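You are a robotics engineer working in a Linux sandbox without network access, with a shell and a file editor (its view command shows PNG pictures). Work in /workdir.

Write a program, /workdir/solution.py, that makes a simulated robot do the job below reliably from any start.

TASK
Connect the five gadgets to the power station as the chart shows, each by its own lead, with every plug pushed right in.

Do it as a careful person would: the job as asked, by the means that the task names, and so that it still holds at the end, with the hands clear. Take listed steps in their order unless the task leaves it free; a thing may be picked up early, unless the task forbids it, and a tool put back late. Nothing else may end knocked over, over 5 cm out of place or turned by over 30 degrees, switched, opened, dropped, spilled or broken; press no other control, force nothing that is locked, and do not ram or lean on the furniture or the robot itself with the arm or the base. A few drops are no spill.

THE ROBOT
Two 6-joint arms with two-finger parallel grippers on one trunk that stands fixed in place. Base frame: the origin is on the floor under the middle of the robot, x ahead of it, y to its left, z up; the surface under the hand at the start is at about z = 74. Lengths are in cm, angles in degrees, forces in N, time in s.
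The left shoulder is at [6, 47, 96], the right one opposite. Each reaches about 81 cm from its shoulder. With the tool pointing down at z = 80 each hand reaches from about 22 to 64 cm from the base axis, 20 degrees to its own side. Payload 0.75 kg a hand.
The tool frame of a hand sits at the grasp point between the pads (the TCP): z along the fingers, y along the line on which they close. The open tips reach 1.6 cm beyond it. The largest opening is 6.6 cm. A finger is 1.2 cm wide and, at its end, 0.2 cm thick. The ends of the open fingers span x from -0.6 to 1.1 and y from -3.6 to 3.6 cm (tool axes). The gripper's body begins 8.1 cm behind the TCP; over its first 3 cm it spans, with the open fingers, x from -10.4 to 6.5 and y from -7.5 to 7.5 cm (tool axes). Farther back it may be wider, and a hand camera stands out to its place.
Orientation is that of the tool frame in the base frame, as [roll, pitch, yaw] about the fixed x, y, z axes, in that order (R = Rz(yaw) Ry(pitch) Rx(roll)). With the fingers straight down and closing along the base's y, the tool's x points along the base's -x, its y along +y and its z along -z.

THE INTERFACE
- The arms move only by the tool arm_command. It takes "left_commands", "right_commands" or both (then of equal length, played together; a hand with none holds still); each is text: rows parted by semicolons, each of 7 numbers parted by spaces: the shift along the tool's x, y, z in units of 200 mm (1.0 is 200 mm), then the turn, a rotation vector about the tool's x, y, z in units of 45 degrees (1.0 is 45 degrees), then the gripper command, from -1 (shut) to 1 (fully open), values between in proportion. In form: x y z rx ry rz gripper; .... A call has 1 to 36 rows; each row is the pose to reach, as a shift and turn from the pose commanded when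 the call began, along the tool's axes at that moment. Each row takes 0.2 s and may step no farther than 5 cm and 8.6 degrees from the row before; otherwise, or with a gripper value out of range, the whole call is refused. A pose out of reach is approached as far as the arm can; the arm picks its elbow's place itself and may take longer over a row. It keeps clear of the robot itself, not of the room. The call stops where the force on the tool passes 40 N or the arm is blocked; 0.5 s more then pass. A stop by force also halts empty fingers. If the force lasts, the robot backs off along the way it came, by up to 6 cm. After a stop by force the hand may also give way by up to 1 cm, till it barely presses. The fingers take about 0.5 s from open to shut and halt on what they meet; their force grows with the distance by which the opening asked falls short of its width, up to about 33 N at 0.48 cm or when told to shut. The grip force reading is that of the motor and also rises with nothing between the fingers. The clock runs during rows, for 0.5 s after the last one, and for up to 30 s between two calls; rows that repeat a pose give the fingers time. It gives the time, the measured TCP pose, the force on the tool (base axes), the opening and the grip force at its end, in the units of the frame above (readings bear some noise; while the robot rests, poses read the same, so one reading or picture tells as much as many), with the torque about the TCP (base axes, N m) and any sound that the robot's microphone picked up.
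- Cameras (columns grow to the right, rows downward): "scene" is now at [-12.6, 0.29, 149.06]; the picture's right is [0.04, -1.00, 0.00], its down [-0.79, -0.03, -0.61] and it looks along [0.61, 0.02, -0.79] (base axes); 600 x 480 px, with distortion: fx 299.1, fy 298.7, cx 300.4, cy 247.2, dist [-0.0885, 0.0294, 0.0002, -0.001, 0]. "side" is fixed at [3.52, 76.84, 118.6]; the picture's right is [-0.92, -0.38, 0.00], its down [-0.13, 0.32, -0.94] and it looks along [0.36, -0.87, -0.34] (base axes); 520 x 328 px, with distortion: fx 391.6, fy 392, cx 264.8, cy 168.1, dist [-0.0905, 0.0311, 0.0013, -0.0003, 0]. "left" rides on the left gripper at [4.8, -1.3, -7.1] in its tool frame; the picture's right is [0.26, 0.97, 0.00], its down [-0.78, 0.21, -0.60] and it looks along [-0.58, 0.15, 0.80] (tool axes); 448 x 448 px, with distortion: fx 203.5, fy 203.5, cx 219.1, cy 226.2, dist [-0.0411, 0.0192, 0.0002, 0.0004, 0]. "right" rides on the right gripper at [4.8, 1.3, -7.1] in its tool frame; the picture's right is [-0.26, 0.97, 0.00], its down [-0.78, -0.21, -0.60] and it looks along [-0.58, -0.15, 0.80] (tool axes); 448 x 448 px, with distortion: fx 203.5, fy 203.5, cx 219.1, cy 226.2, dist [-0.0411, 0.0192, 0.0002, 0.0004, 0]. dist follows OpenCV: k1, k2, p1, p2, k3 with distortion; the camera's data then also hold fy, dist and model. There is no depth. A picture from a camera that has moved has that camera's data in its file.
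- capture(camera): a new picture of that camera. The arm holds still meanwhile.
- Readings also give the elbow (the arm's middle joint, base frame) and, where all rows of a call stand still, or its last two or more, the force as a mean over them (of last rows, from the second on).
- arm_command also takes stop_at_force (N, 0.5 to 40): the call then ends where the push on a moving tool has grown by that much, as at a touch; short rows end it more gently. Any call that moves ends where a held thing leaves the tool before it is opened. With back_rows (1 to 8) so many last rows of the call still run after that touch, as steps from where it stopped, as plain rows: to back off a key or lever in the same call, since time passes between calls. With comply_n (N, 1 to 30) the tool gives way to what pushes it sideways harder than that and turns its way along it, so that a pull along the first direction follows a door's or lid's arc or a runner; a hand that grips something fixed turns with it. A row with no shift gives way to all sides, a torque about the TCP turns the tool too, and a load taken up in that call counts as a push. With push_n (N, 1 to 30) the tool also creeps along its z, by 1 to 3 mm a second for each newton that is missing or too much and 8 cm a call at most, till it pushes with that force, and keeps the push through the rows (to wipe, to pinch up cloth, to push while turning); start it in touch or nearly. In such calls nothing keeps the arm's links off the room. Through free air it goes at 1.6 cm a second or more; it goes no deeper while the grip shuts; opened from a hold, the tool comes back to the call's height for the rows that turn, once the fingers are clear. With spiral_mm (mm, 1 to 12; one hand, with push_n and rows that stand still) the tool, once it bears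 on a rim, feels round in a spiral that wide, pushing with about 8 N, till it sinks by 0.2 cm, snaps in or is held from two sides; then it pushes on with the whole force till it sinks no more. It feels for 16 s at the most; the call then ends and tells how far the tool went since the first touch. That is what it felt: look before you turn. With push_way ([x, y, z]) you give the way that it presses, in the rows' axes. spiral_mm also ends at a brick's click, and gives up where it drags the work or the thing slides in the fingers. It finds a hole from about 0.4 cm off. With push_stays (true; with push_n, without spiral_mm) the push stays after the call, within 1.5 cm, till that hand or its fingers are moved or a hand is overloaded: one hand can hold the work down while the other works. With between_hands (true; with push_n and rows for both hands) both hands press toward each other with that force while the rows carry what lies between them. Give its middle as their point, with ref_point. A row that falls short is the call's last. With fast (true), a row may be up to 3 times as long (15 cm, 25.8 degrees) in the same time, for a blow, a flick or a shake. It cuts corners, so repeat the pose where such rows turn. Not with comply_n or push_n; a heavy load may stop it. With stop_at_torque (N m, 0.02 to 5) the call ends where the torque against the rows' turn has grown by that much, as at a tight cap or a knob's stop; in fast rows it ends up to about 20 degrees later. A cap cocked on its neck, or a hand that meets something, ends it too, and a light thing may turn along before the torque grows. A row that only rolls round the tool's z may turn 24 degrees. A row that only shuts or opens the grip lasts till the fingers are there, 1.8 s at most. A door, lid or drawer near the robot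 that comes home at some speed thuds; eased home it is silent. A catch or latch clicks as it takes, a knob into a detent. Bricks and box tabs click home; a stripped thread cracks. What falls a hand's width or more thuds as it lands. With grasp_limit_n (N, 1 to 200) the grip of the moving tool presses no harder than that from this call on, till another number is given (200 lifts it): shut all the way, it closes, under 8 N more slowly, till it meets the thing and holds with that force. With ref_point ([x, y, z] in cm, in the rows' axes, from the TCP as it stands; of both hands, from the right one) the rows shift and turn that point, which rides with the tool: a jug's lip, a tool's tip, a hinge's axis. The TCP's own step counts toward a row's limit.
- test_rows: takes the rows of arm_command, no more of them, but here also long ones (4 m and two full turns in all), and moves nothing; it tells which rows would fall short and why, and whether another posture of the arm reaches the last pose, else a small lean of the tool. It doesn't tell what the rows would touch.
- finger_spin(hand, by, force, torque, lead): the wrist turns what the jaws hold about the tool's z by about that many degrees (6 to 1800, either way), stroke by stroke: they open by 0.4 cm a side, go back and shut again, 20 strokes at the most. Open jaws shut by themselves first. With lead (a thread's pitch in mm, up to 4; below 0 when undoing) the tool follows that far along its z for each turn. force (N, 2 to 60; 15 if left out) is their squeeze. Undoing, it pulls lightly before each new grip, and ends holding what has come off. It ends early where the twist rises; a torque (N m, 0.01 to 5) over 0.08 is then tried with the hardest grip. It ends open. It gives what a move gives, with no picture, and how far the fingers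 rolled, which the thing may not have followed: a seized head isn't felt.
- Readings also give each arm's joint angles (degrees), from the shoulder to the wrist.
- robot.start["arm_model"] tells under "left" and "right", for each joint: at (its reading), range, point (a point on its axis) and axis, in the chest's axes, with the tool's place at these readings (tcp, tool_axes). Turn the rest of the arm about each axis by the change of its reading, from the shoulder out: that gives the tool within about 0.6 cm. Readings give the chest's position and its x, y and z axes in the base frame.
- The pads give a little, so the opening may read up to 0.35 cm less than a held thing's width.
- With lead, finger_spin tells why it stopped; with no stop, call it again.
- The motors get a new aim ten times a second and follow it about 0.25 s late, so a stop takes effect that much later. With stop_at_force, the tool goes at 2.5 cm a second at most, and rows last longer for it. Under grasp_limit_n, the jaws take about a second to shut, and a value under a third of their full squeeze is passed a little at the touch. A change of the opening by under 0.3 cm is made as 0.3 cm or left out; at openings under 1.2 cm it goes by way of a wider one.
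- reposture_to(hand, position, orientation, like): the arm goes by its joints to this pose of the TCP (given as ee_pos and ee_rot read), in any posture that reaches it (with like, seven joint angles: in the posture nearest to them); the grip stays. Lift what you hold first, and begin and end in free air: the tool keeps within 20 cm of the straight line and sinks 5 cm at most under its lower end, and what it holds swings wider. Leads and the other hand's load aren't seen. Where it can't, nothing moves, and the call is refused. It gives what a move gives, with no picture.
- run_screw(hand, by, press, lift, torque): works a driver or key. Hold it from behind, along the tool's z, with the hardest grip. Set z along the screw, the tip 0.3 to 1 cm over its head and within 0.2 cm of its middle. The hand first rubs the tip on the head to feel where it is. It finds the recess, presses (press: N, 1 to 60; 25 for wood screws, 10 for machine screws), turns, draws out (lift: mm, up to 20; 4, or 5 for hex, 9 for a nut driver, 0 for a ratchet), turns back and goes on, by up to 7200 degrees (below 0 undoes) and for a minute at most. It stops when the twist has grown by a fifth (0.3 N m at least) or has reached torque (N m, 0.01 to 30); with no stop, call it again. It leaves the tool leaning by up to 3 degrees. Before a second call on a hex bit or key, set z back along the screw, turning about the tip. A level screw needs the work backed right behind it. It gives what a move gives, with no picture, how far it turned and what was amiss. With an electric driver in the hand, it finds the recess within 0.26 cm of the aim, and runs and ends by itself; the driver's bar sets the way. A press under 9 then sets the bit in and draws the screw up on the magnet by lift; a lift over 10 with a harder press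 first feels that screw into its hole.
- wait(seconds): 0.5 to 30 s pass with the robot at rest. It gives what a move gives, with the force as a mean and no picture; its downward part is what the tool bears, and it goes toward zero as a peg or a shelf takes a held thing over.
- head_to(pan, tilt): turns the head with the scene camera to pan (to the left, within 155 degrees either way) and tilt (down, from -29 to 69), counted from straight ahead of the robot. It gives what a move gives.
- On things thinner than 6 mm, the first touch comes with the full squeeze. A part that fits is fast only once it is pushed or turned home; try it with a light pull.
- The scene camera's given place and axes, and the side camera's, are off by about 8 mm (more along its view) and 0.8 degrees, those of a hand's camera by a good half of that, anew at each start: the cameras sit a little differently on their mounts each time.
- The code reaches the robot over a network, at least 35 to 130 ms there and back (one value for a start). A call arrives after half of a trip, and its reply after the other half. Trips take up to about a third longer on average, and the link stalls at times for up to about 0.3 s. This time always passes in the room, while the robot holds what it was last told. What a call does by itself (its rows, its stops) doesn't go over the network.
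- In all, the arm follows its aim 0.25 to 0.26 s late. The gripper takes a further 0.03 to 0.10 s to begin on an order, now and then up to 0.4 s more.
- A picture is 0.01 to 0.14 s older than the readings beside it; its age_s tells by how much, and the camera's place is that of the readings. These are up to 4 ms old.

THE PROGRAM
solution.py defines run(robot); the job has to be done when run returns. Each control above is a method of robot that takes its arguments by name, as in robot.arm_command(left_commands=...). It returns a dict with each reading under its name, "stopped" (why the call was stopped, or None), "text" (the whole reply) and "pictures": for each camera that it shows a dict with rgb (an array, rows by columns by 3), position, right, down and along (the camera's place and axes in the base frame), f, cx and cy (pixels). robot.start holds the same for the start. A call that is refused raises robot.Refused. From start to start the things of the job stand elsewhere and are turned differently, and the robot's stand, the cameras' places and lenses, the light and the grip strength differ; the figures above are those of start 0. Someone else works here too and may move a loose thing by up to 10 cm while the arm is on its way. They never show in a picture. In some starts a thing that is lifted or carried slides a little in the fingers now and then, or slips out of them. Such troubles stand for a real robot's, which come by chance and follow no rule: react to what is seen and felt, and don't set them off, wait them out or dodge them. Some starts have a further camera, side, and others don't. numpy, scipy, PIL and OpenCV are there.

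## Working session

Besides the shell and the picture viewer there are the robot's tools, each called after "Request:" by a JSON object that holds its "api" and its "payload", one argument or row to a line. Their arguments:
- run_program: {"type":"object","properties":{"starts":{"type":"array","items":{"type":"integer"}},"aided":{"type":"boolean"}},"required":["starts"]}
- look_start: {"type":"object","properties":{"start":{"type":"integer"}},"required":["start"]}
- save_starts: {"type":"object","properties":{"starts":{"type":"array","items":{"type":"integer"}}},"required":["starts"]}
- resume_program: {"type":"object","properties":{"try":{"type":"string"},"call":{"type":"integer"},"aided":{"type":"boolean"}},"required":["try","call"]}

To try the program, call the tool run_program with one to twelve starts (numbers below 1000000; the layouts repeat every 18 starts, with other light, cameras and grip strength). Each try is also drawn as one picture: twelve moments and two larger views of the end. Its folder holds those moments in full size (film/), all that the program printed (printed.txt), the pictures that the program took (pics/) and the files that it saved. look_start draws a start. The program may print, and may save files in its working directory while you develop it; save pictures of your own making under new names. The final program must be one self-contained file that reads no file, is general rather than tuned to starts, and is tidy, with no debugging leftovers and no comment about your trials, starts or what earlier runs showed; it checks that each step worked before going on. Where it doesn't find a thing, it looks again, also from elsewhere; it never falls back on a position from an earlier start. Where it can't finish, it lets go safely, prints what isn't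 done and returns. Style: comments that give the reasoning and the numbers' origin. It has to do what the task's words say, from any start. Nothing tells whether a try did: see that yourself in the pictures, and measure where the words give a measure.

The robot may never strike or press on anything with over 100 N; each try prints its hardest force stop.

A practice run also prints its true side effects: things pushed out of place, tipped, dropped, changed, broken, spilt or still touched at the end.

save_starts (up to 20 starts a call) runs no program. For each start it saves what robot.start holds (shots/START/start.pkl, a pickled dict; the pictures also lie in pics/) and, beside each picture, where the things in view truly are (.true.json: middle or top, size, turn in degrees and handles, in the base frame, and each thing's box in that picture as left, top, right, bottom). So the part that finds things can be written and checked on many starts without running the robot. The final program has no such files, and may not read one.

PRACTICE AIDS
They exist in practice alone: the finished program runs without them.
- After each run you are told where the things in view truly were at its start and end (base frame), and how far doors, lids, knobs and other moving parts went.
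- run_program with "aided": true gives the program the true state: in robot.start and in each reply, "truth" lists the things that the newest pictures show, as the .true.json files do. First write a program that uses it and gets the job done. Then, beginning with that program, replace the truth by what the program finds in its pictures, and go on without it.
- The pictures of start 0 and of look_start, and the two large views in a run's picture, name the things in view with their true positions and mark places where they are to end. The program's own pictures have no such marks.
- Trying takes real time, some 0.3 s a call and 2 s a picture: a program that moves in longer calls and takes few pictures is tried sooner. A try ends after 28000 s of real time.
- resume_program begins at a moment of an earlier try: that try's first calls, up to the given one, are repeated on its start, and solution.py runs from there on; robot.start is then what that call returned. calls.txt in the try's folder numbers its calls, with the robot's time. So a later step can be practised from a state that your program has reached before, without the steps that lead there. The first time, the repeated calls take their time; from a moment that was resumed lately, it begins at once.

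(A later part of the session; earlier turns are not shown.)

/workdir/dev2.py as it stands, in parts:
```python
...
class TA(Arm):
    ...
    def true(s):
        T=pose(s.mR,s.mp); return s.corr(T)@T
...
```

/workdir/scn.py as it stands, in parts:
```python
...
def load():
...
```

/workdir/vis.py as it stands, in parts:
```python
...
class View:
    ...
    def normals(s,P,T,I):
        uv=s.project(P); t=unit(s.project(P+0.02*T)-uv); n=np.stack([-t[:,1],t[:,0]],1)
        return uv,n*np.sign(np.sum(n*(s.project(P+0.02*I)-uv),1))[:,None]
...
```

View /workdir/tmp/b.png

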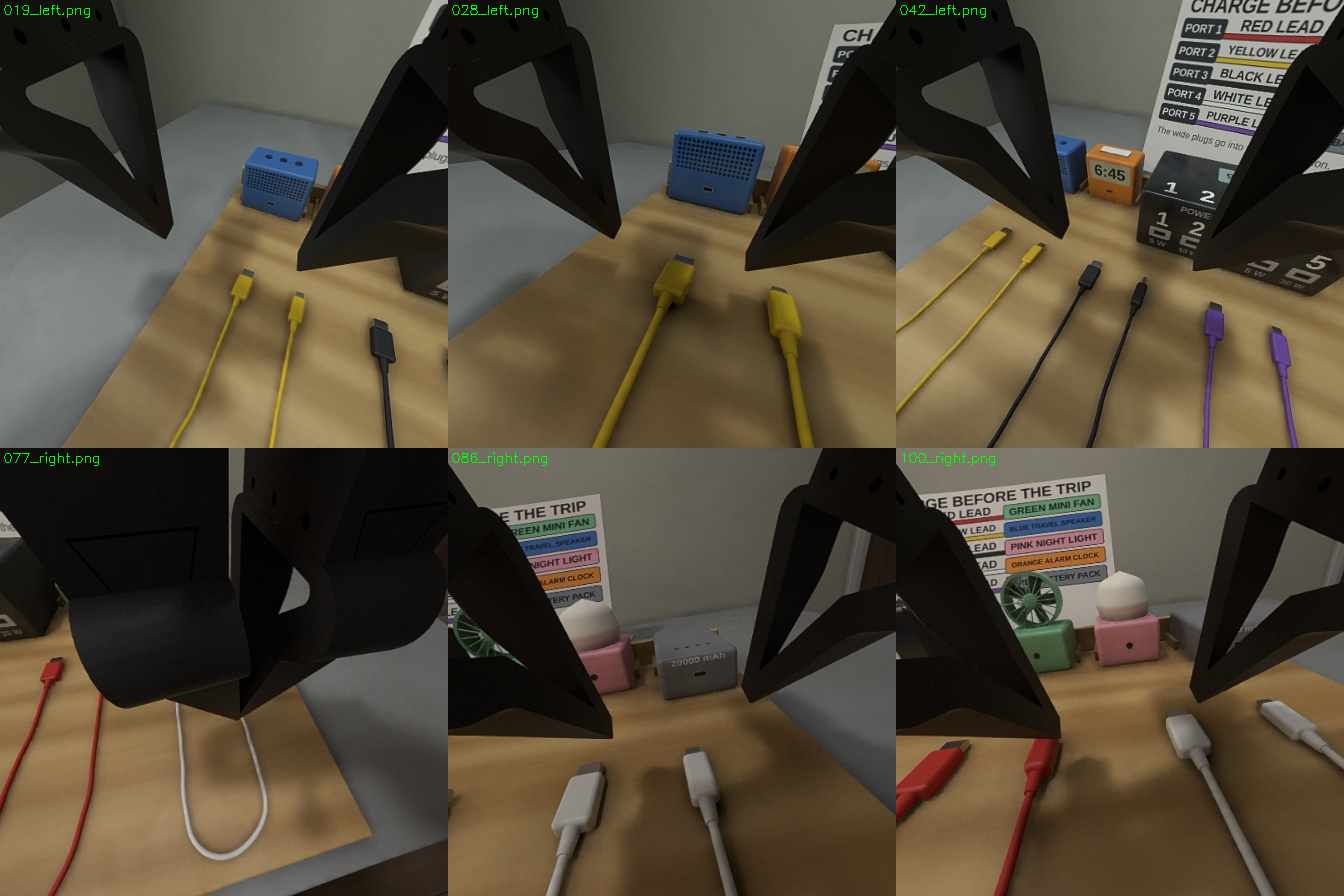

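```bash
mkdir -p /workdir/src && cd /workdir/src && cat > a_geom.py <<'EOF'
"""Connects five gadgets to the power station as the chart shows.

Lengths are in cm, forces in N and angles in degrees, except in rotation vectors.
Unless said otherwise, places are in the frame of the board that carries everything:
origin in the middle of its top, x away from the robot, y to the left, z up.
"""
import itertools

import cv2
import numpy as np
from scipy.optimize import least_squares, linear_sum_assignment
from scipy.spatial.transform import Rotation

X, Y, Z = AXES = np.eye(3)


class Setback(Exception):
    """A step did not work; it can be tried again after a fresh look."""


# ------------------------------------------------------------------ geometry

def unit(v):
    v = np.asarray(v, float)
    return v / np.maximum(np.linalg.norm(v, axis=-1, keepdims=True), 1e-9)


def norm(v):
    return float(np.linalg.norm(v))


def turn(vector):
    return Rotation.from_rotvec(vector).as_matrix()


def about(axis, degrees):
    return turn(axis * np.radians(degrees))


def pose(axes=AXES, place=(0, 0, 0)):
    T = np.eye(4)
    T[:3, :3], T[:3, 3] = axes, place
    return T


def at(x, y, z):
    return pose(AXES, (x, y, z))


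def inv(T):
    return pose(T[:3, :3].T, -T[:3, :3].T @ T[:3, 3])


def apply(T, points):
    return np.asarray(points, float) @ T[:3, :3].T + T[:3, 3]


def moved(T, step):
    """T shifted by step[:3] and turned about its own origin by step[3:]."""
    return pose(turn(step[3:]) @ T[:3, :3], T[:3, 3] + step[:3])


def step_to(A, B):
    """The step that moves pose A to pose B."""
    return np.r_[B[:3, 3] - A[:3, 3], Rotation.from_matrix(B[:3, :3] @ A[:3, :3].T).as_rotvec()]


def squared_up(axes):
    u, _, v = np.linalg.svd(np.asarray(axes, float))
    return u @ v


def heading(T):
    return float(np.degrees(np.arctan2(T[1, 0], T[0, 0])))


def hand_axes(tilt, yaw=0.0):
    """Fingers down, closing across the heading yaw, their tips tilted towards it."""
    return about(Z, yaw) @ about(Y, -tilt) @ np.diag([-1.0, 1.0, -1.0])


def spread(shift, degrees, lever=(0, 0, 0), axes=AXES):
    """Covariance of a step, from deviations along and about the given axes.

    lever leads from the point about which the thing may turn to its origin.
    """
    sigma = np.r_[np.broadcast_to(shift, 3), np.radians(np.broadcast_to(degrees, 3))]
    A = np.eye(6)
    A[:3, 3:] = np.cross(AXES, lever).T
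    A = A @ np.kron(np.eye(2), axes) * np.maximum(sigma, 1e-4)
    return A @ A.T


EOF
cat > b_things.py <<'EOF'
# ---------------------------------------------------------------- the things
# All sizes were measured on the kit, by fitting its edges in many pictures at once.

# An edge is sought as a step in a weighted sum of log R, G, B that is larger inside the
# thing than around it. Weights that sum to about zero are blind to shadows.
LIGHT = np.ones(3) / 3
CONTRAST = {
    'blue': (-.7, 0, .7), 'orange': (.9, 0, -.7), 'green': (-1, 1, 0), 'pink': (.4, -1.1, .7),
    'grey': (-.9, 0, .7), 'dark': (-.6, -.2, .2), 'wood': (1, 0, -1), 'glass': (-.6, .1, .6),
    'yellow': (.5, .5, -1), 'black': (-.5, -.3, 0), 'purple': (0, -.8, .8),
    'red': (.7, -.9, 0), 'white': (-.3, 0, .9)}

BOARD_HALF = (20.0, 37.0)
BOARD_THICKNESS = 0.9
TABLE_Z = 74.0              # in the base frame, from the robot's description

# The housings sit in cradles on the board: x and y of the middle of the front face,
# (depth, width, height), edge radius, colour, and the plug that they take.
HOUSINGS = {
    'station': (7.95, 3.0, (11.0, 21.0, 8.45), 0.49, 'dark', 'wide'),
    'speaker': (13.35, 30.55, (5.5, 9.0, 7.52), 0.75, 'blue', 'flat'),
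    'clock': (14.35, 20.05, (4.5, 7.78, 7.52), 0.63, 'orange', 'flat'),
    'fan': (12.85, -12.95, (6.0, 6.63, 4.58), 0.69, 'green', 'barrel'),
    'night light': (12.25, -22.45, (6.6, 6.66, 4.69), 0.61, 'pink', 'barrel'),
    'battery': (8.85, -31.95, (10.0, 6.86, 4.08), 0.72, 'grey', 'flat')}
GADGETS = [name for name in HOUSINGS if name != 'station']
TALLEST = 10.2              # the fan with its head
PORT_PITCH, PORT_Z, SOCKET_Z = 3.8, 3.2, 2.2

LEADS = ('red', 'yellow', 'black', 'white', 'purple')
CORD_LENGTH, CORD_RADIUS = 40.0, 0.175
# A plug's frame: origin in the middle of its body, x towards its nose, y across its width.
BODY_LENGTH, SLEEVE_LENGTH = 2.6, 0.9
# kind: body (width, height, edge radius), nose (length, width, height, edge radius),
# and the opening that the gripper reads when it holds the body.
PLUGS = {
    'wide': ((1.7, 0.9, 0.3), (0.9, 1.2, 0.45, 0.03), 1.59),
    'flat': ((1.3, 0.8, 0.25), (0.7, 0.83, 0.26, 0.12), 1.19),
    'barrel': ((1.2, 1.2, 0.45), (1.0, 0.55, 0.55, 0.27), 1.08)}

# One finger in the tool frame, y counted outward from its pad; triangulated from the hand's
# camera at several openings. First its outline as (from, to, inward, samples), then two
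# convex hulls that cover it.
FINGER_EDGES = (((0.55, 0.22, 1.28), (1.32, 1.56, -2.2), (-1, -0.3, -0.3), 12),
                ((0.19, 0.17, 1.57), (-0.32, 0.15, 1.56), (0, 1, -1), 3),
                ((-0.66, 0.15, 1.28), (-2.41, 0.56, -4.85), (0, 1, 0), 16))
FINGER_HULLS = (
    np.array([[0.48, 0.15, 1.6], [-0.58, 0.05, 1.6], [0.48, 0, 1.6], [-2.5, 0.55, -5.2],
              [1.55, 1.9, -3.2], [1.9, 0.6, -5.2]]),
    np.array([[1.55, 1.9, -3.2], [1.7, 2.8, -3.6], [1.9, 3.4, -4.3], [2.0, 3.6, -5.2],
              [2.2, 4.6, -8.0], [1.9, 0.5, -5.2], [-2.5, 0.5, -5.2], [-2.5, 0.9, -8.1],
              [1.9, 0.8, -8.1]]))
FINGERTIP = np.array([0, 0, 1.6])
WRIST = np.array([0, 0, -20.0])
FULL_OPENING = 6.6


def line(a, b, inward, contrast, count):
    """Samples of an edge, one a row: point, direction, inward direction, contrast."""
    a, b = np.asarray(a, float), np.asarray(b, float)
    rest = np.r_[unit(b - a), inward, contrast]
    return np.c_[np.linspace(a, b, count), np.tile(rest, (count, 1))]


def rectangle(middle, u, v, contrast, count):
    """The edges of a flat rectangle with half sides u and v, short of its corners."""
    return np.vstack([line(middle + s * a - 0.6 * b, middle + s * a + 0.6 * b, -s * unit(a),
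                           contrast, count) for a, b in ((u, v), (v, u)) for s in (1, -1)])


def outline(middle, size, radius, eye, contrast, spacing=0.45, most=7):
    """The silhouette of a box with rounded edges, as seen from eye."""
    core = np.maximum(np.asarray(size) / 2 - radius, 1e-3)
    edges = []
    for k, sa, sb in itertools.product(range(3), (1, -1), (1, -1)):
        a, b = (k + 1) % 3, (k + 2) % 3
        p = middle + sa * core[a] * AXES[a] + sb * core[b] * AXES[b]
        out = unit((p - eye)[a] * AXES[b] - (p - eye)[b] * AXES[a])
        if out[a] * sa * out[b] * sb >= 0:
            out = out * np.sign(out[a] * sa + out[b] * sb)
            reach = 0.85 * core[k] * AXES[k]
            count = int(np.clip(2 * core[k] / spacing, 2, most))
            edges.append(line(p + radius * out - reach, p + radius * out + reach, -out,
                              contrast, count))
    return np.vstack(edges)


def placed(edges, T):
    R = T[:3, :3].T
    return np.c_[apply(T, edges[:, :3]), edges[:, 3:6] @ R, edges[:, 6:9] @ R, edges[:, 9:]]


def socket_pose(name, port=3):
    """Where a socket's mouth belongs. Port 1 is the leftmost; gadgets have one socket."""
    x, y = HOUSINGS[name][:2]
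    return at(x, y + (3 - port) * PORT_PITCH, PORT_Z if name == 'station' else SOCKET_Z)


def housing_edges(name, eye):
    x, y, size, radius, colour, kind = HOUSINGS[name]
    edges = [outline(np.array([x + size[0] / 2, y, size[2] / 2]), size, radius, eye,
                     CONTRAST[colour], most=14 if name == 'station' else 7)]
    mouth = socket_pose(name)[:3, 3]
    if kind == 'wide':          # each port is a dark hole in a light frame
        for port in range(1, 6):
            mouth = socket_pose(name, port)[:3, 3]
            edges += [rectangle(mouth, 1.305 * Y, 0.853 * Z, 0.7 * LIGHT, 4),
                      rectangle(mouth, 0.655 * Y, 0.26 * Z, -0.7 * LIGHT, 3)]
    elif kind == 'flat':
        edges.append(rectangle(mouth, 0.433 * Y, 0.153 * Z, -0.7 * LIGHT, 3))
    else:
        rim = np.array([about(X, a) @ Y for a in range(0, 360, 30)])
        edges.append(np.c_[mouth + 0.282 * rim, np.cross(rim, X), -rim,
                           np.tile(-0.7 * LIGHT, (len(rim), 1))])
    if name == 'clock':         # its display
        edges.append(rectangle(np.array([x, y, 5.4]), 3.156 * Y, 1.532 * Z, CONTRAST['glass'], 5))
    return np.vstack(edges)


def behind_housings(eye, points):
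    """Which of the points a housing hides from eye."""
    ray = points - eye
    ray = np.where(np.abs(ray) < 1e-6, 1e-6, ray)
    hidden = np.zeros(len(points), bool)
    for x, y, size, radius, _, _ in HOUSINGS.values():
        middle = np.array([x + size[0] / 2, y, size[2] / 2])
        half = np.array(size) / 2 - 0.6 * radius - 0.05
        a, b = (middle - half - eye) / ray, (middle + half - eye) / ray
        enter, leave = np.minimum(a, b).max(1), np.maximum(a, b).min(1)
        hidden |= (enter < leave) & (enter > 0) & (enter < 0.97)
    return hidden


def board_edges(eye):
    """The board's rim and all the housings."""
    (dx, dy), wood = BOARD_HALF, CONTRAST['wood']
    edges = [line((-18, s * dy, 0), (12, s * dy, 0), -s * Y, wood, 12) for s in (1, -1)]
    edges.append(line((-dx, -35, 0), (-dx, 35, 0), X, wood, 20))
    edges = np.vstack(edges + [housing_edges(name, eye) for name in HOUSINGS])
    return edges[~behind_housings(eye, edges[:, :3])]


def finger_edges(opening):
    edges = []
    for mirror in ((1, 1, 1), (1, -1, 1)):
        for a, b, inward, count in FINGER_EDGES:
            a, b = (a + opening / 2 * Y) * mirror, (b + opening / 2 * Y) * mirror
            edges.append(line(a, b, np.multiply(inward, mirror), -LIGHT, count))
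    return np.vstack(edges)


def box_corners(middle, size):
    return middle + np.array(list(itertools.product((-0.5, 0.5), repeat=3))) * size


EOF
cat > c_view.py <<'EOF'
# ------------------------------------------------------------------ pictures

def sample(image, uv):
    """The image's values at any array of pixel places."""
    uv = np.asarray(uv, np.float32)
    count = uv.size // 2
    table = np.zeros((-(-count // 1024) * 1024, 2), np.float32)
    table[:count] = uv.reshape(-1, 2)
    out = cv2.remap(image, table.reshape(-1, 1024, 2), None, cv2.INTER_LINEAR,
                    borderMode=cv2.BORDER_REPLICATE)
    return out.reshape((-1,) + image.shape[2:])[:count].reshape(uv.shape[:-1] + image.shape[2:])


def camera_pose(picture):
    axes = np.array([picture['right'], picture['down'], picture['along']]).T
    return pose(squared_up(axes), picture['position'])


class Fit:
    """A pose found in a picture, its covariance, and how many edge samples agree with it."""

    def __init__(self, found, cov, agreeing, visible):
        self.pose, self.cov, self.agreeing, self.visible = found, cov, agreeing, visible
        self.share = agreeing / max(visible, 1)


class View:
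    """A picture, its camera's pose, and a mask of what the hand hides in it."""

    def __init__(self, picture):
        self.rgb = np.asarray(picture['rgb'])[:, :, :3]
        self.focal = np.array([picture['f'], picture.get('fy', picture['f'])])
        self.centre = np.array([picture['cx'], picture['cy']])
        self.distortion = np.array(picture.get('dist', np.zeros(5)), float)
        self.given = self.camera = camera_pose(picture)
        # The offset of 20 grey levels keeps the grain of dark parts from making edges.
        self.log = np.log(cv2.GaussianBlur(self.rgb.astype(np.float32), (0, 0), 0.7) + 20)
        self.hidden = np.zeros(self.rgb.shape[:2], np.uint8)

    def project(self, points, limit=9.0):
        """Pixel places of points in the camera's frame."""
        xy = np.clip(points[..., :2] / np.maximum(points[..., 2:], 0.5), -30, 30)
        x, y = xy[..., 0], xy[..., 1]
        k1, k2, p1, p2, k3 = self.distortion
        r2 = np.minimum(x * x + y * y, limit)
        scale = 1 + r2 * (k1 + r2 * (k2 + r2 * k3))
        return np.stack([x * scale + 2 * p1 * x * y + p2 * (r2 + 2 * x * x),
                         y * scale + p1 * (r2 + 2 * y * y) + 2 * p2 * x * y],
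                        -1) * self.focal + self.centre

    def pixels(self, points):
        return self.project(apply(inv(self.camera), points))

    def shows(self, uv):
        inside = np.all((uv > 3) & (uv < np.array(self.hidden.shape[::-1]) - 4), -1)
        return inside & (sample(self.hidden, uv) == 0)

    def hide(self, hull, margin):
        """Masks a convex thing, given by its corners in the camera's frame."""
        share = np.linspace(0, 1, 4)[:, None, None, None]
        points = (hull[:, None] + (hull[None] - hull[:, None]) * share).reshape(-1, 3)
        corners = cv2.convexHull(np.round(self.project(points, 1.2)).astype(np.int32))
        cv2.fillConvexPoly(self.hidden, corners, 1)
        cv2.polylines(self.hidden, [corners], True, 1, 2 * margin + 1)

    def lay_out(self, model, T):
        """The model's edges at pose T, with their pixel places and inward normals."""
        relative = inv(self.camera) @ T
        edges = model(inv(relative)[:3, 3])
        seen = placed(edges, relative)
        uv = self.project(seen[:, :3])
        along = unit(self.project(seen[:, :3] + 0.02 * seen[:, 3:6]) - uv)
        normal = np.c_[-along[:, 1], along[:, 0]]
        inward = self.project(seen[:, :3] + 0.02 * seen[:, 6:9]) - uv
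        normal *= np.sign(np.sum(normal * inward, 1))[:, None]
        ahead = seen[:, 2] > 2
        return edges[ahead], uv[ahead], normal[ahead]

    def nearest_steps(self, uv, normal, contrast, reach):
        """Offset and height of the best step within reach pixels along each normal."""
        offset = np.arange(-reach - 1.5, reach + 1.6, 0.5)
        strip = sample(self.log, uv[:, None] + offset[None, :, None] * normal[:, None])
        profile = np.einsum('nkc,nc->nk', strip, contrast)
        rise, offset = profile[:, 4:] - profile[:, :-4], offset[2:-2]
        k = 1 + np.argmax((rise * (1 - 0.4 * (offset / reach) ** 2))[:, 1:-1], 1)
        i = np.arange(len(k))
        k = (k + (rise[i, k + 1] > rise[i, k]) * (k < len(offset) - 2)
             - (rise[i, k - 1] > rise[i, k]) * (k > 1))
        a, b, c = rise[i, k - 1], rise[i, k], rise[i, k + 1]
        peak = (b >= a) & (b >= c)
        return offset[k] + 0.25 * (a - c) / np.minimum(a - 2 * b + c, -1e-6) * peak, b * peak

    def fit(self, model, guess, cov, reaches=(4, 3, 2), start=None):
        """Moves a model from its guessed pose onto the picture's edges (a Kalman update).

        Edges are good to about 0.3 pixels, but neighbours err alike, so each counts as 0.7.
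        """
        prior = information = np.linalg.inv(cov)
        step = np.zeros(6) if start is None else step_to(guess, start)
        for reach in reaches:
            edges, uv, normal = self.lay_out(model, moved(guess, step))
            visible = self.shows(uv) if len(uv) else np.zeros(0, bool)
            if visible.sum() < 4:
                return Fit(guess, cov, 0, 0)
            offset, height = self.nearest_steps(uv, normal, edges[:, 9:], reach)
            use = visible & (height > 0.06)
            points, normal = edges[use, :3], normal[use]
            found = uv[use] + offset[use, None] * normal

            def misses(s):
                return np.sum((self.pixels(apply(moved(guess, s), points)) - found) * normal, 1)

            for _ in range(3):
                miss = misses(step)
                J = np.array([(misses(step + 1e-4 * d) - miss) / 1e-4 for d in np.eye(6)]).T
                weight = (np.minimum(height[use] / 0.2, 1) / 0.7) ** 2 / (1 + (4 * miss / reach) ** 2)
                information = prior + J.T @ (J * weight[:, None])
                step = step - np.linalg.solve(information, J.T @ (weight * miss) + prior @ step)
        agreeing = int(np.sum(np.abs(misses(step)) < 0.8))
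        return Fit(moved(guess, step), np.linalg.inv(information), agreeing, int(visible.sum()))

    def search(self, model, guess, cov, tries=4000, keep=4, reaches=(8, 6, 4, 3, 2)):
        """Like fit, for a guess that may be far off: it starts from the best of many poses."""
        edges, uv, normal = self.lay_out(model, guess)
        if len(edges) < 4:
            return Fit(guess, cov, 0, 0)
        steps = np.random.default_rng(0).multivariate_normal(np.zeros(6), cov, tries)
        smooth, scores = cv2.GaussianBlur(self.log, (0, 0), 1.5), []
        arms = edges[:, :3] @ guess[:3, :3].T
        for part in np.array_split(steps, max(tries // 500, 1)):
            points = arms @ turn(part[:, 3:]).transpose(0, 2, 1) + part[:, None, :3]
            uv = self.pixels(points + guess[:3, 3])
            rise = np.sum((sample(smooth, uv + 3 * normal) - sample(smooth, uv - 3 * normal))
                          * edges[:, 9:], -1)
            scores.append(np.sum(np.clip(rise, -0.1, 0.3) * self.shows(uv), 1))
        best = steps[np.argsort(-np.concatenate(scores))[:keep]]
        fits = [self.fit(model, guess, cov, reaches, moved(guess, s)) for s in best]
        return max(fits, key=lambda f: f.agreeing)


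EOF
cat > d_arm.py <<'EOF'
# ------------------------------------------------------------------ the arms

JOINTS = [0, 1, 3, 4, 5, 6]     # the third reading is no joint
# Joint stiffness in N m per radian, from how far the tool trails its command under load.
STIFFNESS = np.array([170, 220, 260, 100, 155, 40.0])
# What is fitted for an arm, with its likely size: six joint zero errors (degrees), a shift
# of the shoulder, and a shift of the finger model on the wrist.
ERROR_MEAN = np.r_[np.zeros(9), 0.14, 0, 0.2]
ERROR_SIGMA = np.r_[np.full(6, 3.0), 1.5, 1.5, 1.0, 0.08, 0.08, 0.08]
# Upper arm and forearm add up to 60.6 cm; a nearly straight arm steers poorly.
LONGEST_REACH = 58.5


class Arm:
    """One arm, with the calibration that turns its readings into true poses."""

    def __init__(self, job, side):
        start = job.robot.start
        self.job, self.side, self.sign = job, side, 1 if side == 'left' else -1
        self.model = start['arm_model'][side]
        self.chest = pose(squared_up(np.array(start['chest axes']).T), start['chest position'])
        self.shoulder = apply(self.chest, self.model['point'][1])
        self.errors = ERROR_MEAN.copy()
        self.take_readings(start)
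        self.command, self.opening = self.reading, FULL_OPENING
        self.given_mount = self.mount = inv(self.reading) @ camera_pose(start['pictures'][side])
        self.parked = False

    def take_readings(self, reply):
        def read(name):
            return np.array(reply[f'{self.side}_{name}'], float)

        axes = Rotation.from_euler('xyz', read('ee_rot'), degrees=True).as_matrix()
        self.reading = pose(axes, read('ee_pos'))
        self.angles = read('joint angles')[JOINTS]
        self.force = read('wrist_force')
        self.gap = float(read('finger_gap'))

    # -- kinematics, in the base frame

    def chain(self, angles):
        """The tool's pose, and each joint's axis and a point on it."""
        T, axes, points = self.chest, [], []
        for k, angle in zip(JOINTS, angles):
            axis, point = unit(self.model['axis'][k]), np.array(self.model['point'][k])
            axes.append(T[:3, :3] @ axis)
            points.append(apply(T, point))
            R = about(axis, angle - self.model['at'][k])
            T = T @ pose(R, point - R @ point)
        tool = pose(squared_up(np.array(self.model['tool_axes']).T), self.model['tcp'])
        return T @ tool, np.array(axes), np.array(points)

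    def angles_for(self, target):
        angles, scale = self.angles.copy(), np.array([1, 1, 1, 20, 20, 20])
        for _ in range(25):
            T, axes, points = self.chain(angles)
            J = np.c_[np.cross(axes, T[:3, 3] - points), axes].T * scale[:, None]
            change = np.linalg.solve(J.T @ J + np.eye(6), J.T @ (step_to(T, target) * scale))
            angles += np.degrees(change) / max(1, norm(change) / 0.4)
            if norm(change) < 1e-3:
                break
        return angles

    def correction(self, angles, errors):
        return at(*errors[6:9]) @ self.chain(angles + errors[:6])[0] @ inv(self.chain(angles)[0])

    def truly(self, reading, angles, errors=None):
        errors = self.errors if errors is None else errors
        return self.correction(angles, errors) @ reading @ at(*errors[9:])

    def give(self, point, force):
        """The step by which a command has to lead for the arm to press so at a tool point."""
        T, axes, points = self.chain(self.angles)
        levers = np.cross(axes, apply(T, point) - points) / 100
        bend = levers @ (self.job.board[:3, :3] @ force) / STIFFNESS
        return np.r_[bend @ np.cross(axes, T[:3, 3] - points), bend @ axes]

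    # -- poses in the board's frame

    def tool(self):
        return inv(self.job.board) @ self.truly(self.reading, self.angles)

    def reading_for(self, target):
        wanted = reading = self.job.board @ target @ at(*-self.errors[9:])
        for _ in range(2):
            reading = inv(self.correction(self.angles_for(reading), self.errors)) @ wanted
        return reading

    def stretch(self, target):
        """How far the wrist is from the shoulder with the tool at target."""
        return norm(apply(self.job.board @ target, WRIST) - self.errors[6:9] - self.shoulder)

    def within_reach(self, target, reach=LONGEST_REACH - 2):
        """The target, drawn level towards the shoulder as far as it has to be."""
        towards = apply(inv(self.job.board), self.shoulder) - apply(target, WRIST)
        excess = max(self.stretch(target) - reach, 0)
        return at(*excess * unit(towards * (1, 1, 0))) @ target

    # -- moving

    def send(self, commands, opening=None, pace=3.0, rest=1):
        """Plays a path of commanded poses. Tells whether it ran to its end."""
        self.opening = self.opening if opening is None else opening
        grip = np.clip(2 * self.opening / FULL_OPENING - 1, -1, 1)
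        path, last = [], self.command
        for command in commands:
            step = step_to(last, command)
            count = int(max(norm(step[:3]) / pace, np.degrees(norm(step[3:])) / 7)) + 1
            path += [moved(last, step * (k + 1) / count) for k in range(count)]
            last = command
        path += [last] * rest
        self.parked, self.heard = False, ''
        for first in range(0, len(path), 36):
            part = path[first:first + 36]
            rows = [step_to(np.eye(4), inv(self.command) @ T) for T in part]
            text = ';'.join(' '.join(f'{v:.5f}' for v in (*r[:3] / 20, *r[3:] * 4 / np.pi, grip))
                            for r in rows)
            reply = self.job.robot.arm_command(**{f'{self.side}_commands': text})
            self.take_readings(reply)
            self.heard += reply['text']
            self.command = part[-1]
            if reply['stopped']:
                self.command = self.reading
                return False
        return True

    def move(self, *targets, **how):
        """Goes through true poses in free air; the tool may come to rest 1 cm off."""
        if not self.send([self.reading_for(T) for T in targets], **how):
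            raise Setback(f'the {self.side} arm was stopped on its way')

    def shift(self, step, **how):
        """Adds a step, given in the board's axes, to the command."""
        R = self.job.board[:3, :3]
        return self.send([moved(self.command, np.r_[R @ step[:3], R @ step[3:]])], **how)

    def nudge(self, target, gain=1.0, **how):
        """Adds what is still missing to the command, which takes out sag and friction."""
        if not self.shift(step_to(self.tool(), target) * gain, **how):
            raise Setback(f'the {self.side} arm met something')

    def set_opening(self, opening, rest=3):
        self.send([], opening, rest=rest)

    def rise(self, height):
        tool = self.tool()
        if tool[2, 3] < height - 1:
            self.move(self.within_reach(at(0, 0, height - tool[2, 3]) @ tool, LONGEST_REACH + 1))

    def park(self):
        """Out to its own side, clear of the other arm and of the head's view."""
        if not self.parked:
            self.send([pose(hand_axes(0), (28, 40 * self.sign, 98))], FULL_OPENING, pace=4)
            self.parked = True

    # -- seeing

    def look(self):
        view = View(self.job.robot.capture(camera=self.side)['pictures'][self.side])
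        view.reading, view.angles, view.gap = view.given @ inv(self.given_mount), self.angles, self.gap
        self.place_view(view)
        return view

    def place_view(self, view):
        view.tool = inv(self.job.board) @ self.truly(view.reading, view.angles)
        view.camera = view.tool @ self.mount
        view.hidden[:] = 0
        for hull, mirror in itertools.product(FINGER_HULLS, (1, -1)):
            view.hide(apply(inv(self.mount), (hull + view.gap / 2 * Y) * (1, mirror, 1)), 3)

    def fit_mount(self, views):
        """Finds the camera's true place on the hand from the outline of the fingers."""
        fingers, cov = np.eye(4), spread(0.55, 0.35, lever=-self.given_mount[:3, 3])
        for k, view in enumerate(views):
            view.camera = self.given_mount
            view.hidden[:] = 0
            model = lambda eye, gap=view.gap: finger_edges(gap)
            found = view.fit(model, fingers, cov) if k else view.search(model, fingers, cov, 12000)
            if found.share < 0.6:
                return False
            fingers, cov = found.pose, found.cov
        self.mount = inv(fingers) @ self.given_mount
        return True

    def fit_errors(self, views):
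        """Fits the errors to the cameras' poses that the board's edges gave.

        Returns each view's misfit in units of what the model leaves, 0.08 cm and 0.3 degrees.
        """
        scale = np.r_[np.full(3, 1 / 0.08), np.full(3, 1 / np.radians(0.3))]

        def misfits(errors):
            return np.array([step_to(self.truly(v.reading, v.angles, errors) @ self.mount,
                                     self.job.board @ v.measured) * scale for v in views])

        def residuals(errors):
            miss = misfits(errors)
            size = np.linalg.norm(miss, axis=1, keepdims=True)
            soft = miss / (1 + (size / 3) ** 2) ** 0.3      # one wrong view must not rule
            return np.r_[soft.ravel(), (errors - ERROR_MEAN) / ERROR_SIGMA]

        self.errors = least_squares(residuals, self.errors, x_scale=ERROR_SIGMA, max_nfev=20).x
        return np.linalg.norm(misfits(self.errors), axis=1)


EOF
cd /workdir && cat > build.py <<'EOF'
import glob,sys
src=''.join(open(f).read() for f in sorted(glob.glob('/workdir/src/[a-y]_*.py')))
open('/workdir/sol.py','w').write(src)
if len(sys.argv)>1:
    extra='' if sys.argv[1]=='final' else ''.join(open('/workdir/hooks/'+n+'.py').read() for n in sys.argv[1:])
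    open('/workdir/solution.py','w').write(src+extra)
EOF
mkdir -p hooks; python3 build.py; python3 - <<'EOF'
import pickle,numpy as np,json
L=pickle.load(open('/workdir/runs/006_start13/log.pkl','rb'))
print([(c,t) for c,t,o in L][:8]); o=L[0][2]; print(o.keys()); 
for t in o['truth']: print(t)
for s in range(18):
    st=pickle.load(open(f'/workdir/shots/{s}/start.pkl','rb'))
    import glob
    tr=json.load(open(glob.glob(f'/workdir/shots/{s}/pics/*scene.true.json')[0]))
    tr=tr if isinstance(tr,list) else tr.get('things',tr)
    b=[t for t in tr if t['name']=='charging board'][0]
    print(s,b['centre'],b['yaw'],st['chest position'],st['chest axes'][0],list(st['pictures']))
EOF
```

```text
[('scene', ''), ('left', 'finger'), ('left', 'finger'), ('left', 'finger'), ('left', 'finger'), ('left', 'finger'), ('left', 'view'), ('left', 'view')]
dict_keys(['stopped', 'text', 'taken', 'truth', 'pictures'])
{'name': 'red charging lead', 'centre': [32.2, -10.5, 75.1], 'corners': [[24.6, -8.7, 75.1], [24.3, -12.0, 75.1], [41.6, -13.4, 75.5], [41.6, -7.6, 75.3]], 'top_z': 75.5}
{'name': 'red wide plug', 'centre': [43.6, -7.6, 75.3], 'size': [1.7, 0.9, 4.4], 'yaw': -90.0, 'tilt': 90, 'foot_top_z': [74.9, 75.8]}
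{'name': 'red small plug', 'centre': [43.6, -13.4, 75.5], 'size': [1.2, 1.2, 4.5], 'yaw': -90.0, 'tilt': 90, 'foot_top_z': [74.9, 76.1]}
{'name': 'yellow charging lead', 'centre': [32.2, 30.0, 75.1], 'corners': [[25.4, 32.2, 75.1], [24.8, 27.7, 75.1], [41.6, 27.1, 75.3], [41.6, 32.9, 75.3]], 'top_z': 75.3}
{'name': 'yellow wide plug', 'centre': [43.6, 32.9, 75.3], 'size': [1.7, 0.9, 4.4], 'yaw': -90.0, 'tilt': 90, 'foot_top_z': [74.9, 75.8]}
{'name': 'yellow small plug', 'centre': [43.5, 27.1, 75.3], 'size': [1.3, 0.8, 4.2], 'yaw': -90.0, 'tilt': 90, 'foot_top_z': [74.9, 75.7]}
{'name': 'black charging lead', 'centre': [32.2, 16.5, 75.1], 'corners': [[24.8, 18.7, 75.1], [25.4, 14.2, 75.1], [41.6, 13.6, 75.5], [41.6, 19.4, 75.3]], 'top_z': 75.5}
{'name': 'black wide plug', 'centre': [43.6, 19.4, 75.3], 'size': [1.7, 0.9, 4.4], 'yaw': -90.0, 'tilt': 90, 'foot_top_z': [74.9, 75.8]}
{'name': 'black small plug', 'centre': [43.6, 13.6, 75.5], 'size': [1.2, 1.2, 4.5], 'yaw': -90.0, 'tilt': 90, 'foot_top_z': [74.9, 76.1]}
{'name': 'white charging lead', 'centre': [32.2, -24.0, 75.1], 'corners': [[24.8, -21.8, 75.1], [25.3, -26.3, 75.1], [41.6, -26.9, 75.3], [41.6, -21.1, 75.3]], 'top_z': 75.3}
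{'name': 'white wide plug', 'centre': [43.6, -21.1, 75.3], 'size': [1.7, 0.9, 4.4], 'yaw': -90.0, 'tilt': 90, 'foot_top_z': [74.9, 75.8]}
{'name': 'white small plug', 'centre': [43.5, -26.9, 75.3], 'size': [1.3, 0.8, 4.2], 'yaw': -90.0, 'tilt': 90, 'foot_top_z': [74.9, 75.7]}
{'name': 'purple charging lead', 'centre': [32.2, 3.0, 75.1], 'corners': [[25.4, 5.2, 75.1], [24.8, 0.7, 75.1], [41.6, 0.1, 75.3], [41.6, 5.9, 75.3]], 'top_z': 75.3}
{'name': 'purple wide plug', 'centre': [43.6, 5.9, 75.3], 'size': [1.7, 0.9, 4.4], 'yaw': -90.0, 'tilt': 90, 'foot_top_z': [74.9, 75.8]}
{'name': 'purple small plug', 'centre': [43.5, 0.1, 75.3], 'size': [1.3, 0.8, 4.2], 'yaw': -90.0, 'tilt': 90, 'foot_top_z': [74.9, 75.7]}
{'name': 'battery pack', 'centre': [56.6, -29.0, 76.9], 'size': [6.8, 10.0, 4.0], 'yaw': -90.0, 'tilt': 0, 'foot_top_z': [74.9, 78.9]}
0 [37.7, -2.0, 76.0] -90.0 [-0.01, -0.01, 96.0] [1.0, 0.0004, 0.0] ['scene', 'right', 'left', 'side']
1 [44.4, 4.2, 76.0] -90.0 [-0.01, -0.01, 95.99] [1.0, 0.0004, 0.0] ['scene', 'right', 'left', 'side']
2 [37.7, -7.0, 76.0] -90.0 [-0.01, 0.0, 96.01] [1.0, 0.0, 0.0] ['scene', 'right', 'left', 'side']
3 [42.7, 3.0, 76.0] -90.0 [-0.01, 0.03, 96.01] [1.0, 0.0, 0.0] ['scene', 'right', 'left', 'side']
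4 [42.7, -2.0, 76.0] -90.0 [-0.01, -0.0, 96.01] [1.0, 0.0, 0.0] ['scene', 'right', 'left', 'side']
5 [44.1, -5.5, 76.0] -91.0 [0.01, 0.01, 96.0] [1.0, 0.0, 0.0] ['scene', 'right', 'left', 'side']
6 [43.1, 3.3, 76.0] -91.0 [0.0, 0.0, 96.0] [1.0, 0.0, 0.0] ['scene', 'right', 'left', 'side']Traceback (most recent call last):
  File "<stdin>", line 10, in <module>
IndexError: list index out of range
```

```bash
cd /workdir && cat > tmp/t1.py <<'EOF'
import sys; sys.path.insert(0,'/workdir')
from sol import *
import pickle,glob,json,time
np.set_printoptions(precision=2,suppress=True,linewidth=170)
B=[]
for s in range(18):
    for f in sorted(glob.glob(f'/workdir/shots/{s}/pics/*.true.json')):
        tr=json.load(open(f)); tr=tr if isinstance(tr,list) else tr.get('things',tr)
        b=[t for t in tr if t['name']=='charging board']
        if b: B.append((s,*b[0]['centre'][:2],b[0]['yaw']+90)); break
print(B)
def need(side,b,p,lim=57.5,yaw=0):
    sh=np.array([6,47*side,96]); T=pose(about(Z,b[3]),(b[1],b[2],74.9))
    for t in range(10,46):
        if norm(apply(T@pose(hand_axes(t,yaw),p),WRIST)-sh)<=lim: return t
    return 99
for name,port in [('station',k) for k in range(1,6)]+[(g,3) for g in GADGETS]:
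    p=socket_pose(name,port)[:3,3]+[-1.9,0,1.1]
    print(name,port); print('  L',[need(1,b,p) for b in B]); print('  R',[need(-1,b,p) for b in B])
for y in (10.6,2.9,-2.9,-10.6):
    print('pick',y); print('  L',[need(1,b,(0.3,y,1.5),58.5) for b in B]); print('  R',[need(-1,b,(0.3,y,1.5),58.5) for b in B])
for st in (0,2,3,13):
    L=pickle.load(open(f'/workdir/runs/006_start{st}/log.pkl','rb'))
    v=View(L[0][2]['pictures']['scene']); t=time.time()
    f=v.search(board_edges,at(41,0,74.9),spread((7,8,.6),(.7,.7,5)),30000,6)
    print(st,f.pose[:3,3],heading(f.pose),f.agreeing,f.visible,time.time()-t)
EOF
python3 tmp/t1.py
```

```text
[(0, 37.7, -2.0, 0.0), (1, 44.4, 4.2, 0.0), (2, 37.7, -7.0, 0.0), (3, 42.7, 3.0, 0.0), (4, 42.7, -2.0, 0.0), (5, 44.1, -5.5, -1.0), (6, 43.1, 3.3, -1.0), (8, 38.8, -1.1, -1.0), (9, 39.4, -5.6, 0.0), (12, 44.0, -7.4, 1.0), (13, 42.7, 3.0, 0.0), (15, 42.7, -7.0, 0.0), (16, 43.3, -0.5, 1.0)]
station 1
  L [10, 10, 10, 10, 10, 15, 10, 10, 10, 20, 10, 15, 10]
  R [99, 99, 32, 99, 99, 99, 99, 99, 99, 99, 99, 99, 99]
station 2
  L [10, 10, 15, 10, 11, 28, 10, 10, 14, 37, 10, 30, 10]
  R [40, 99, 13, 99, 99, 42, 99, 99, 24, 30, 99, 28, 99]
station 3
  L [10, 10, 35, 10, 25, 99, 10, 10, 32, 99, 10, 99, 21]
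  R [18, 99, 10, 99, 34, 24, 99, 26, 10, 16, 99, 14, 45]
station 4
  L [27, 21, 99, 20, 45, 99, 20, 26, 99, 99, 20, 99, 39]
  R [10, 99, 10, 41, 18, 11, 99, 10, 10, 10, 41, 10, 25]
station 5
  L [99, 37, 99, 37, 99, 99, 36, 99, 99, 99, 37, 99, 99]
  R [10, 33, 10, 23, 10, 10, 25, 10, 10, 10, 23, 10, 13]
speaker 3
  L [10, 10, 10, 10, 10, 10, 10, 10, 10, 10, 10, 10, 10]
  R [99, 99, 99, 99, 99, 99, 99, 99, 99, 99, 99, 99, 99]
clock 3
  L [10, 10, 10, 10, 10, 11, 10, 10, 10, 12, 10, 10, 10]
  R [99, 99, 99, 99, 99, 99, 99, 99, 99, 99, 99, 99, 99]
fan 3
  L [99, 99, 99, 99, 99, 99, 99, 99, 99, 99, 99, 99, 99]
  R [10, 19, 10, 11, 10, 10, 12, 10, 10, 10, 11, 10, 10]
night light 3
  L [99, 99, 99, 99, 99, 99, 99, 99, 99, 99, 99, 99, 99]
  R [10, 10, 10, 10, 10, 10, 10, 10, 10, 10, 10, 10, 10]
battery 3
  L [99, 99, 99, 99, 99, 99, 99, 99, 99, 99, 99, 99, 99]
  R [10, 10, 10, 10, 10, 10, 10, 10, 10, 10, 10, 10, 10]
pick 10.6
  L [10, 10, 10, 10, 10, 10, 10, 10, 10, 10, 10, 10, 10]
  R [99, 99, 10, 99, 99, 40, 99, 99, 21, 24, 99, 23, 99]
pick 2.9
  L [10, 10, 11, 10, 10, 22, 10, 10, 10, 34, 10, 26, 10]
  R [10, 99, 10, 39, 10, 10, 99, 10, 10, 10, 39, 10, 18]
pick -2.9
  L [15, 10, 99, 10, 31, 99, 10, 13, 99, 99, 10, 99, 25]
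  R [10, 17, 10, 10, 10, 10, 10, 10, 10, 10, 10, 10, 10]
pick -10.6
  L [99, 99, 99, 99, 99, 99, 99, 99, 99, 99, 99, 99, 99]
  R [10, 10, 10, 10, 10, 10, 10, 10, 10, 10, 10, 10, 10]
0 [36.96 -1.74 73.56] -0.8444005236378708 409 554 2.108299493789673
2 [36.73 -7.   74.56] -0.716413578159745 384 554 2.2759017944335938
3 [43.17  2.39 74.77] 0.19770353831632445 422 554 2.264403820037842
13 [41.6   2.28 74.3 ] -0.3207642102073554 406 554 2.278897523880005
```

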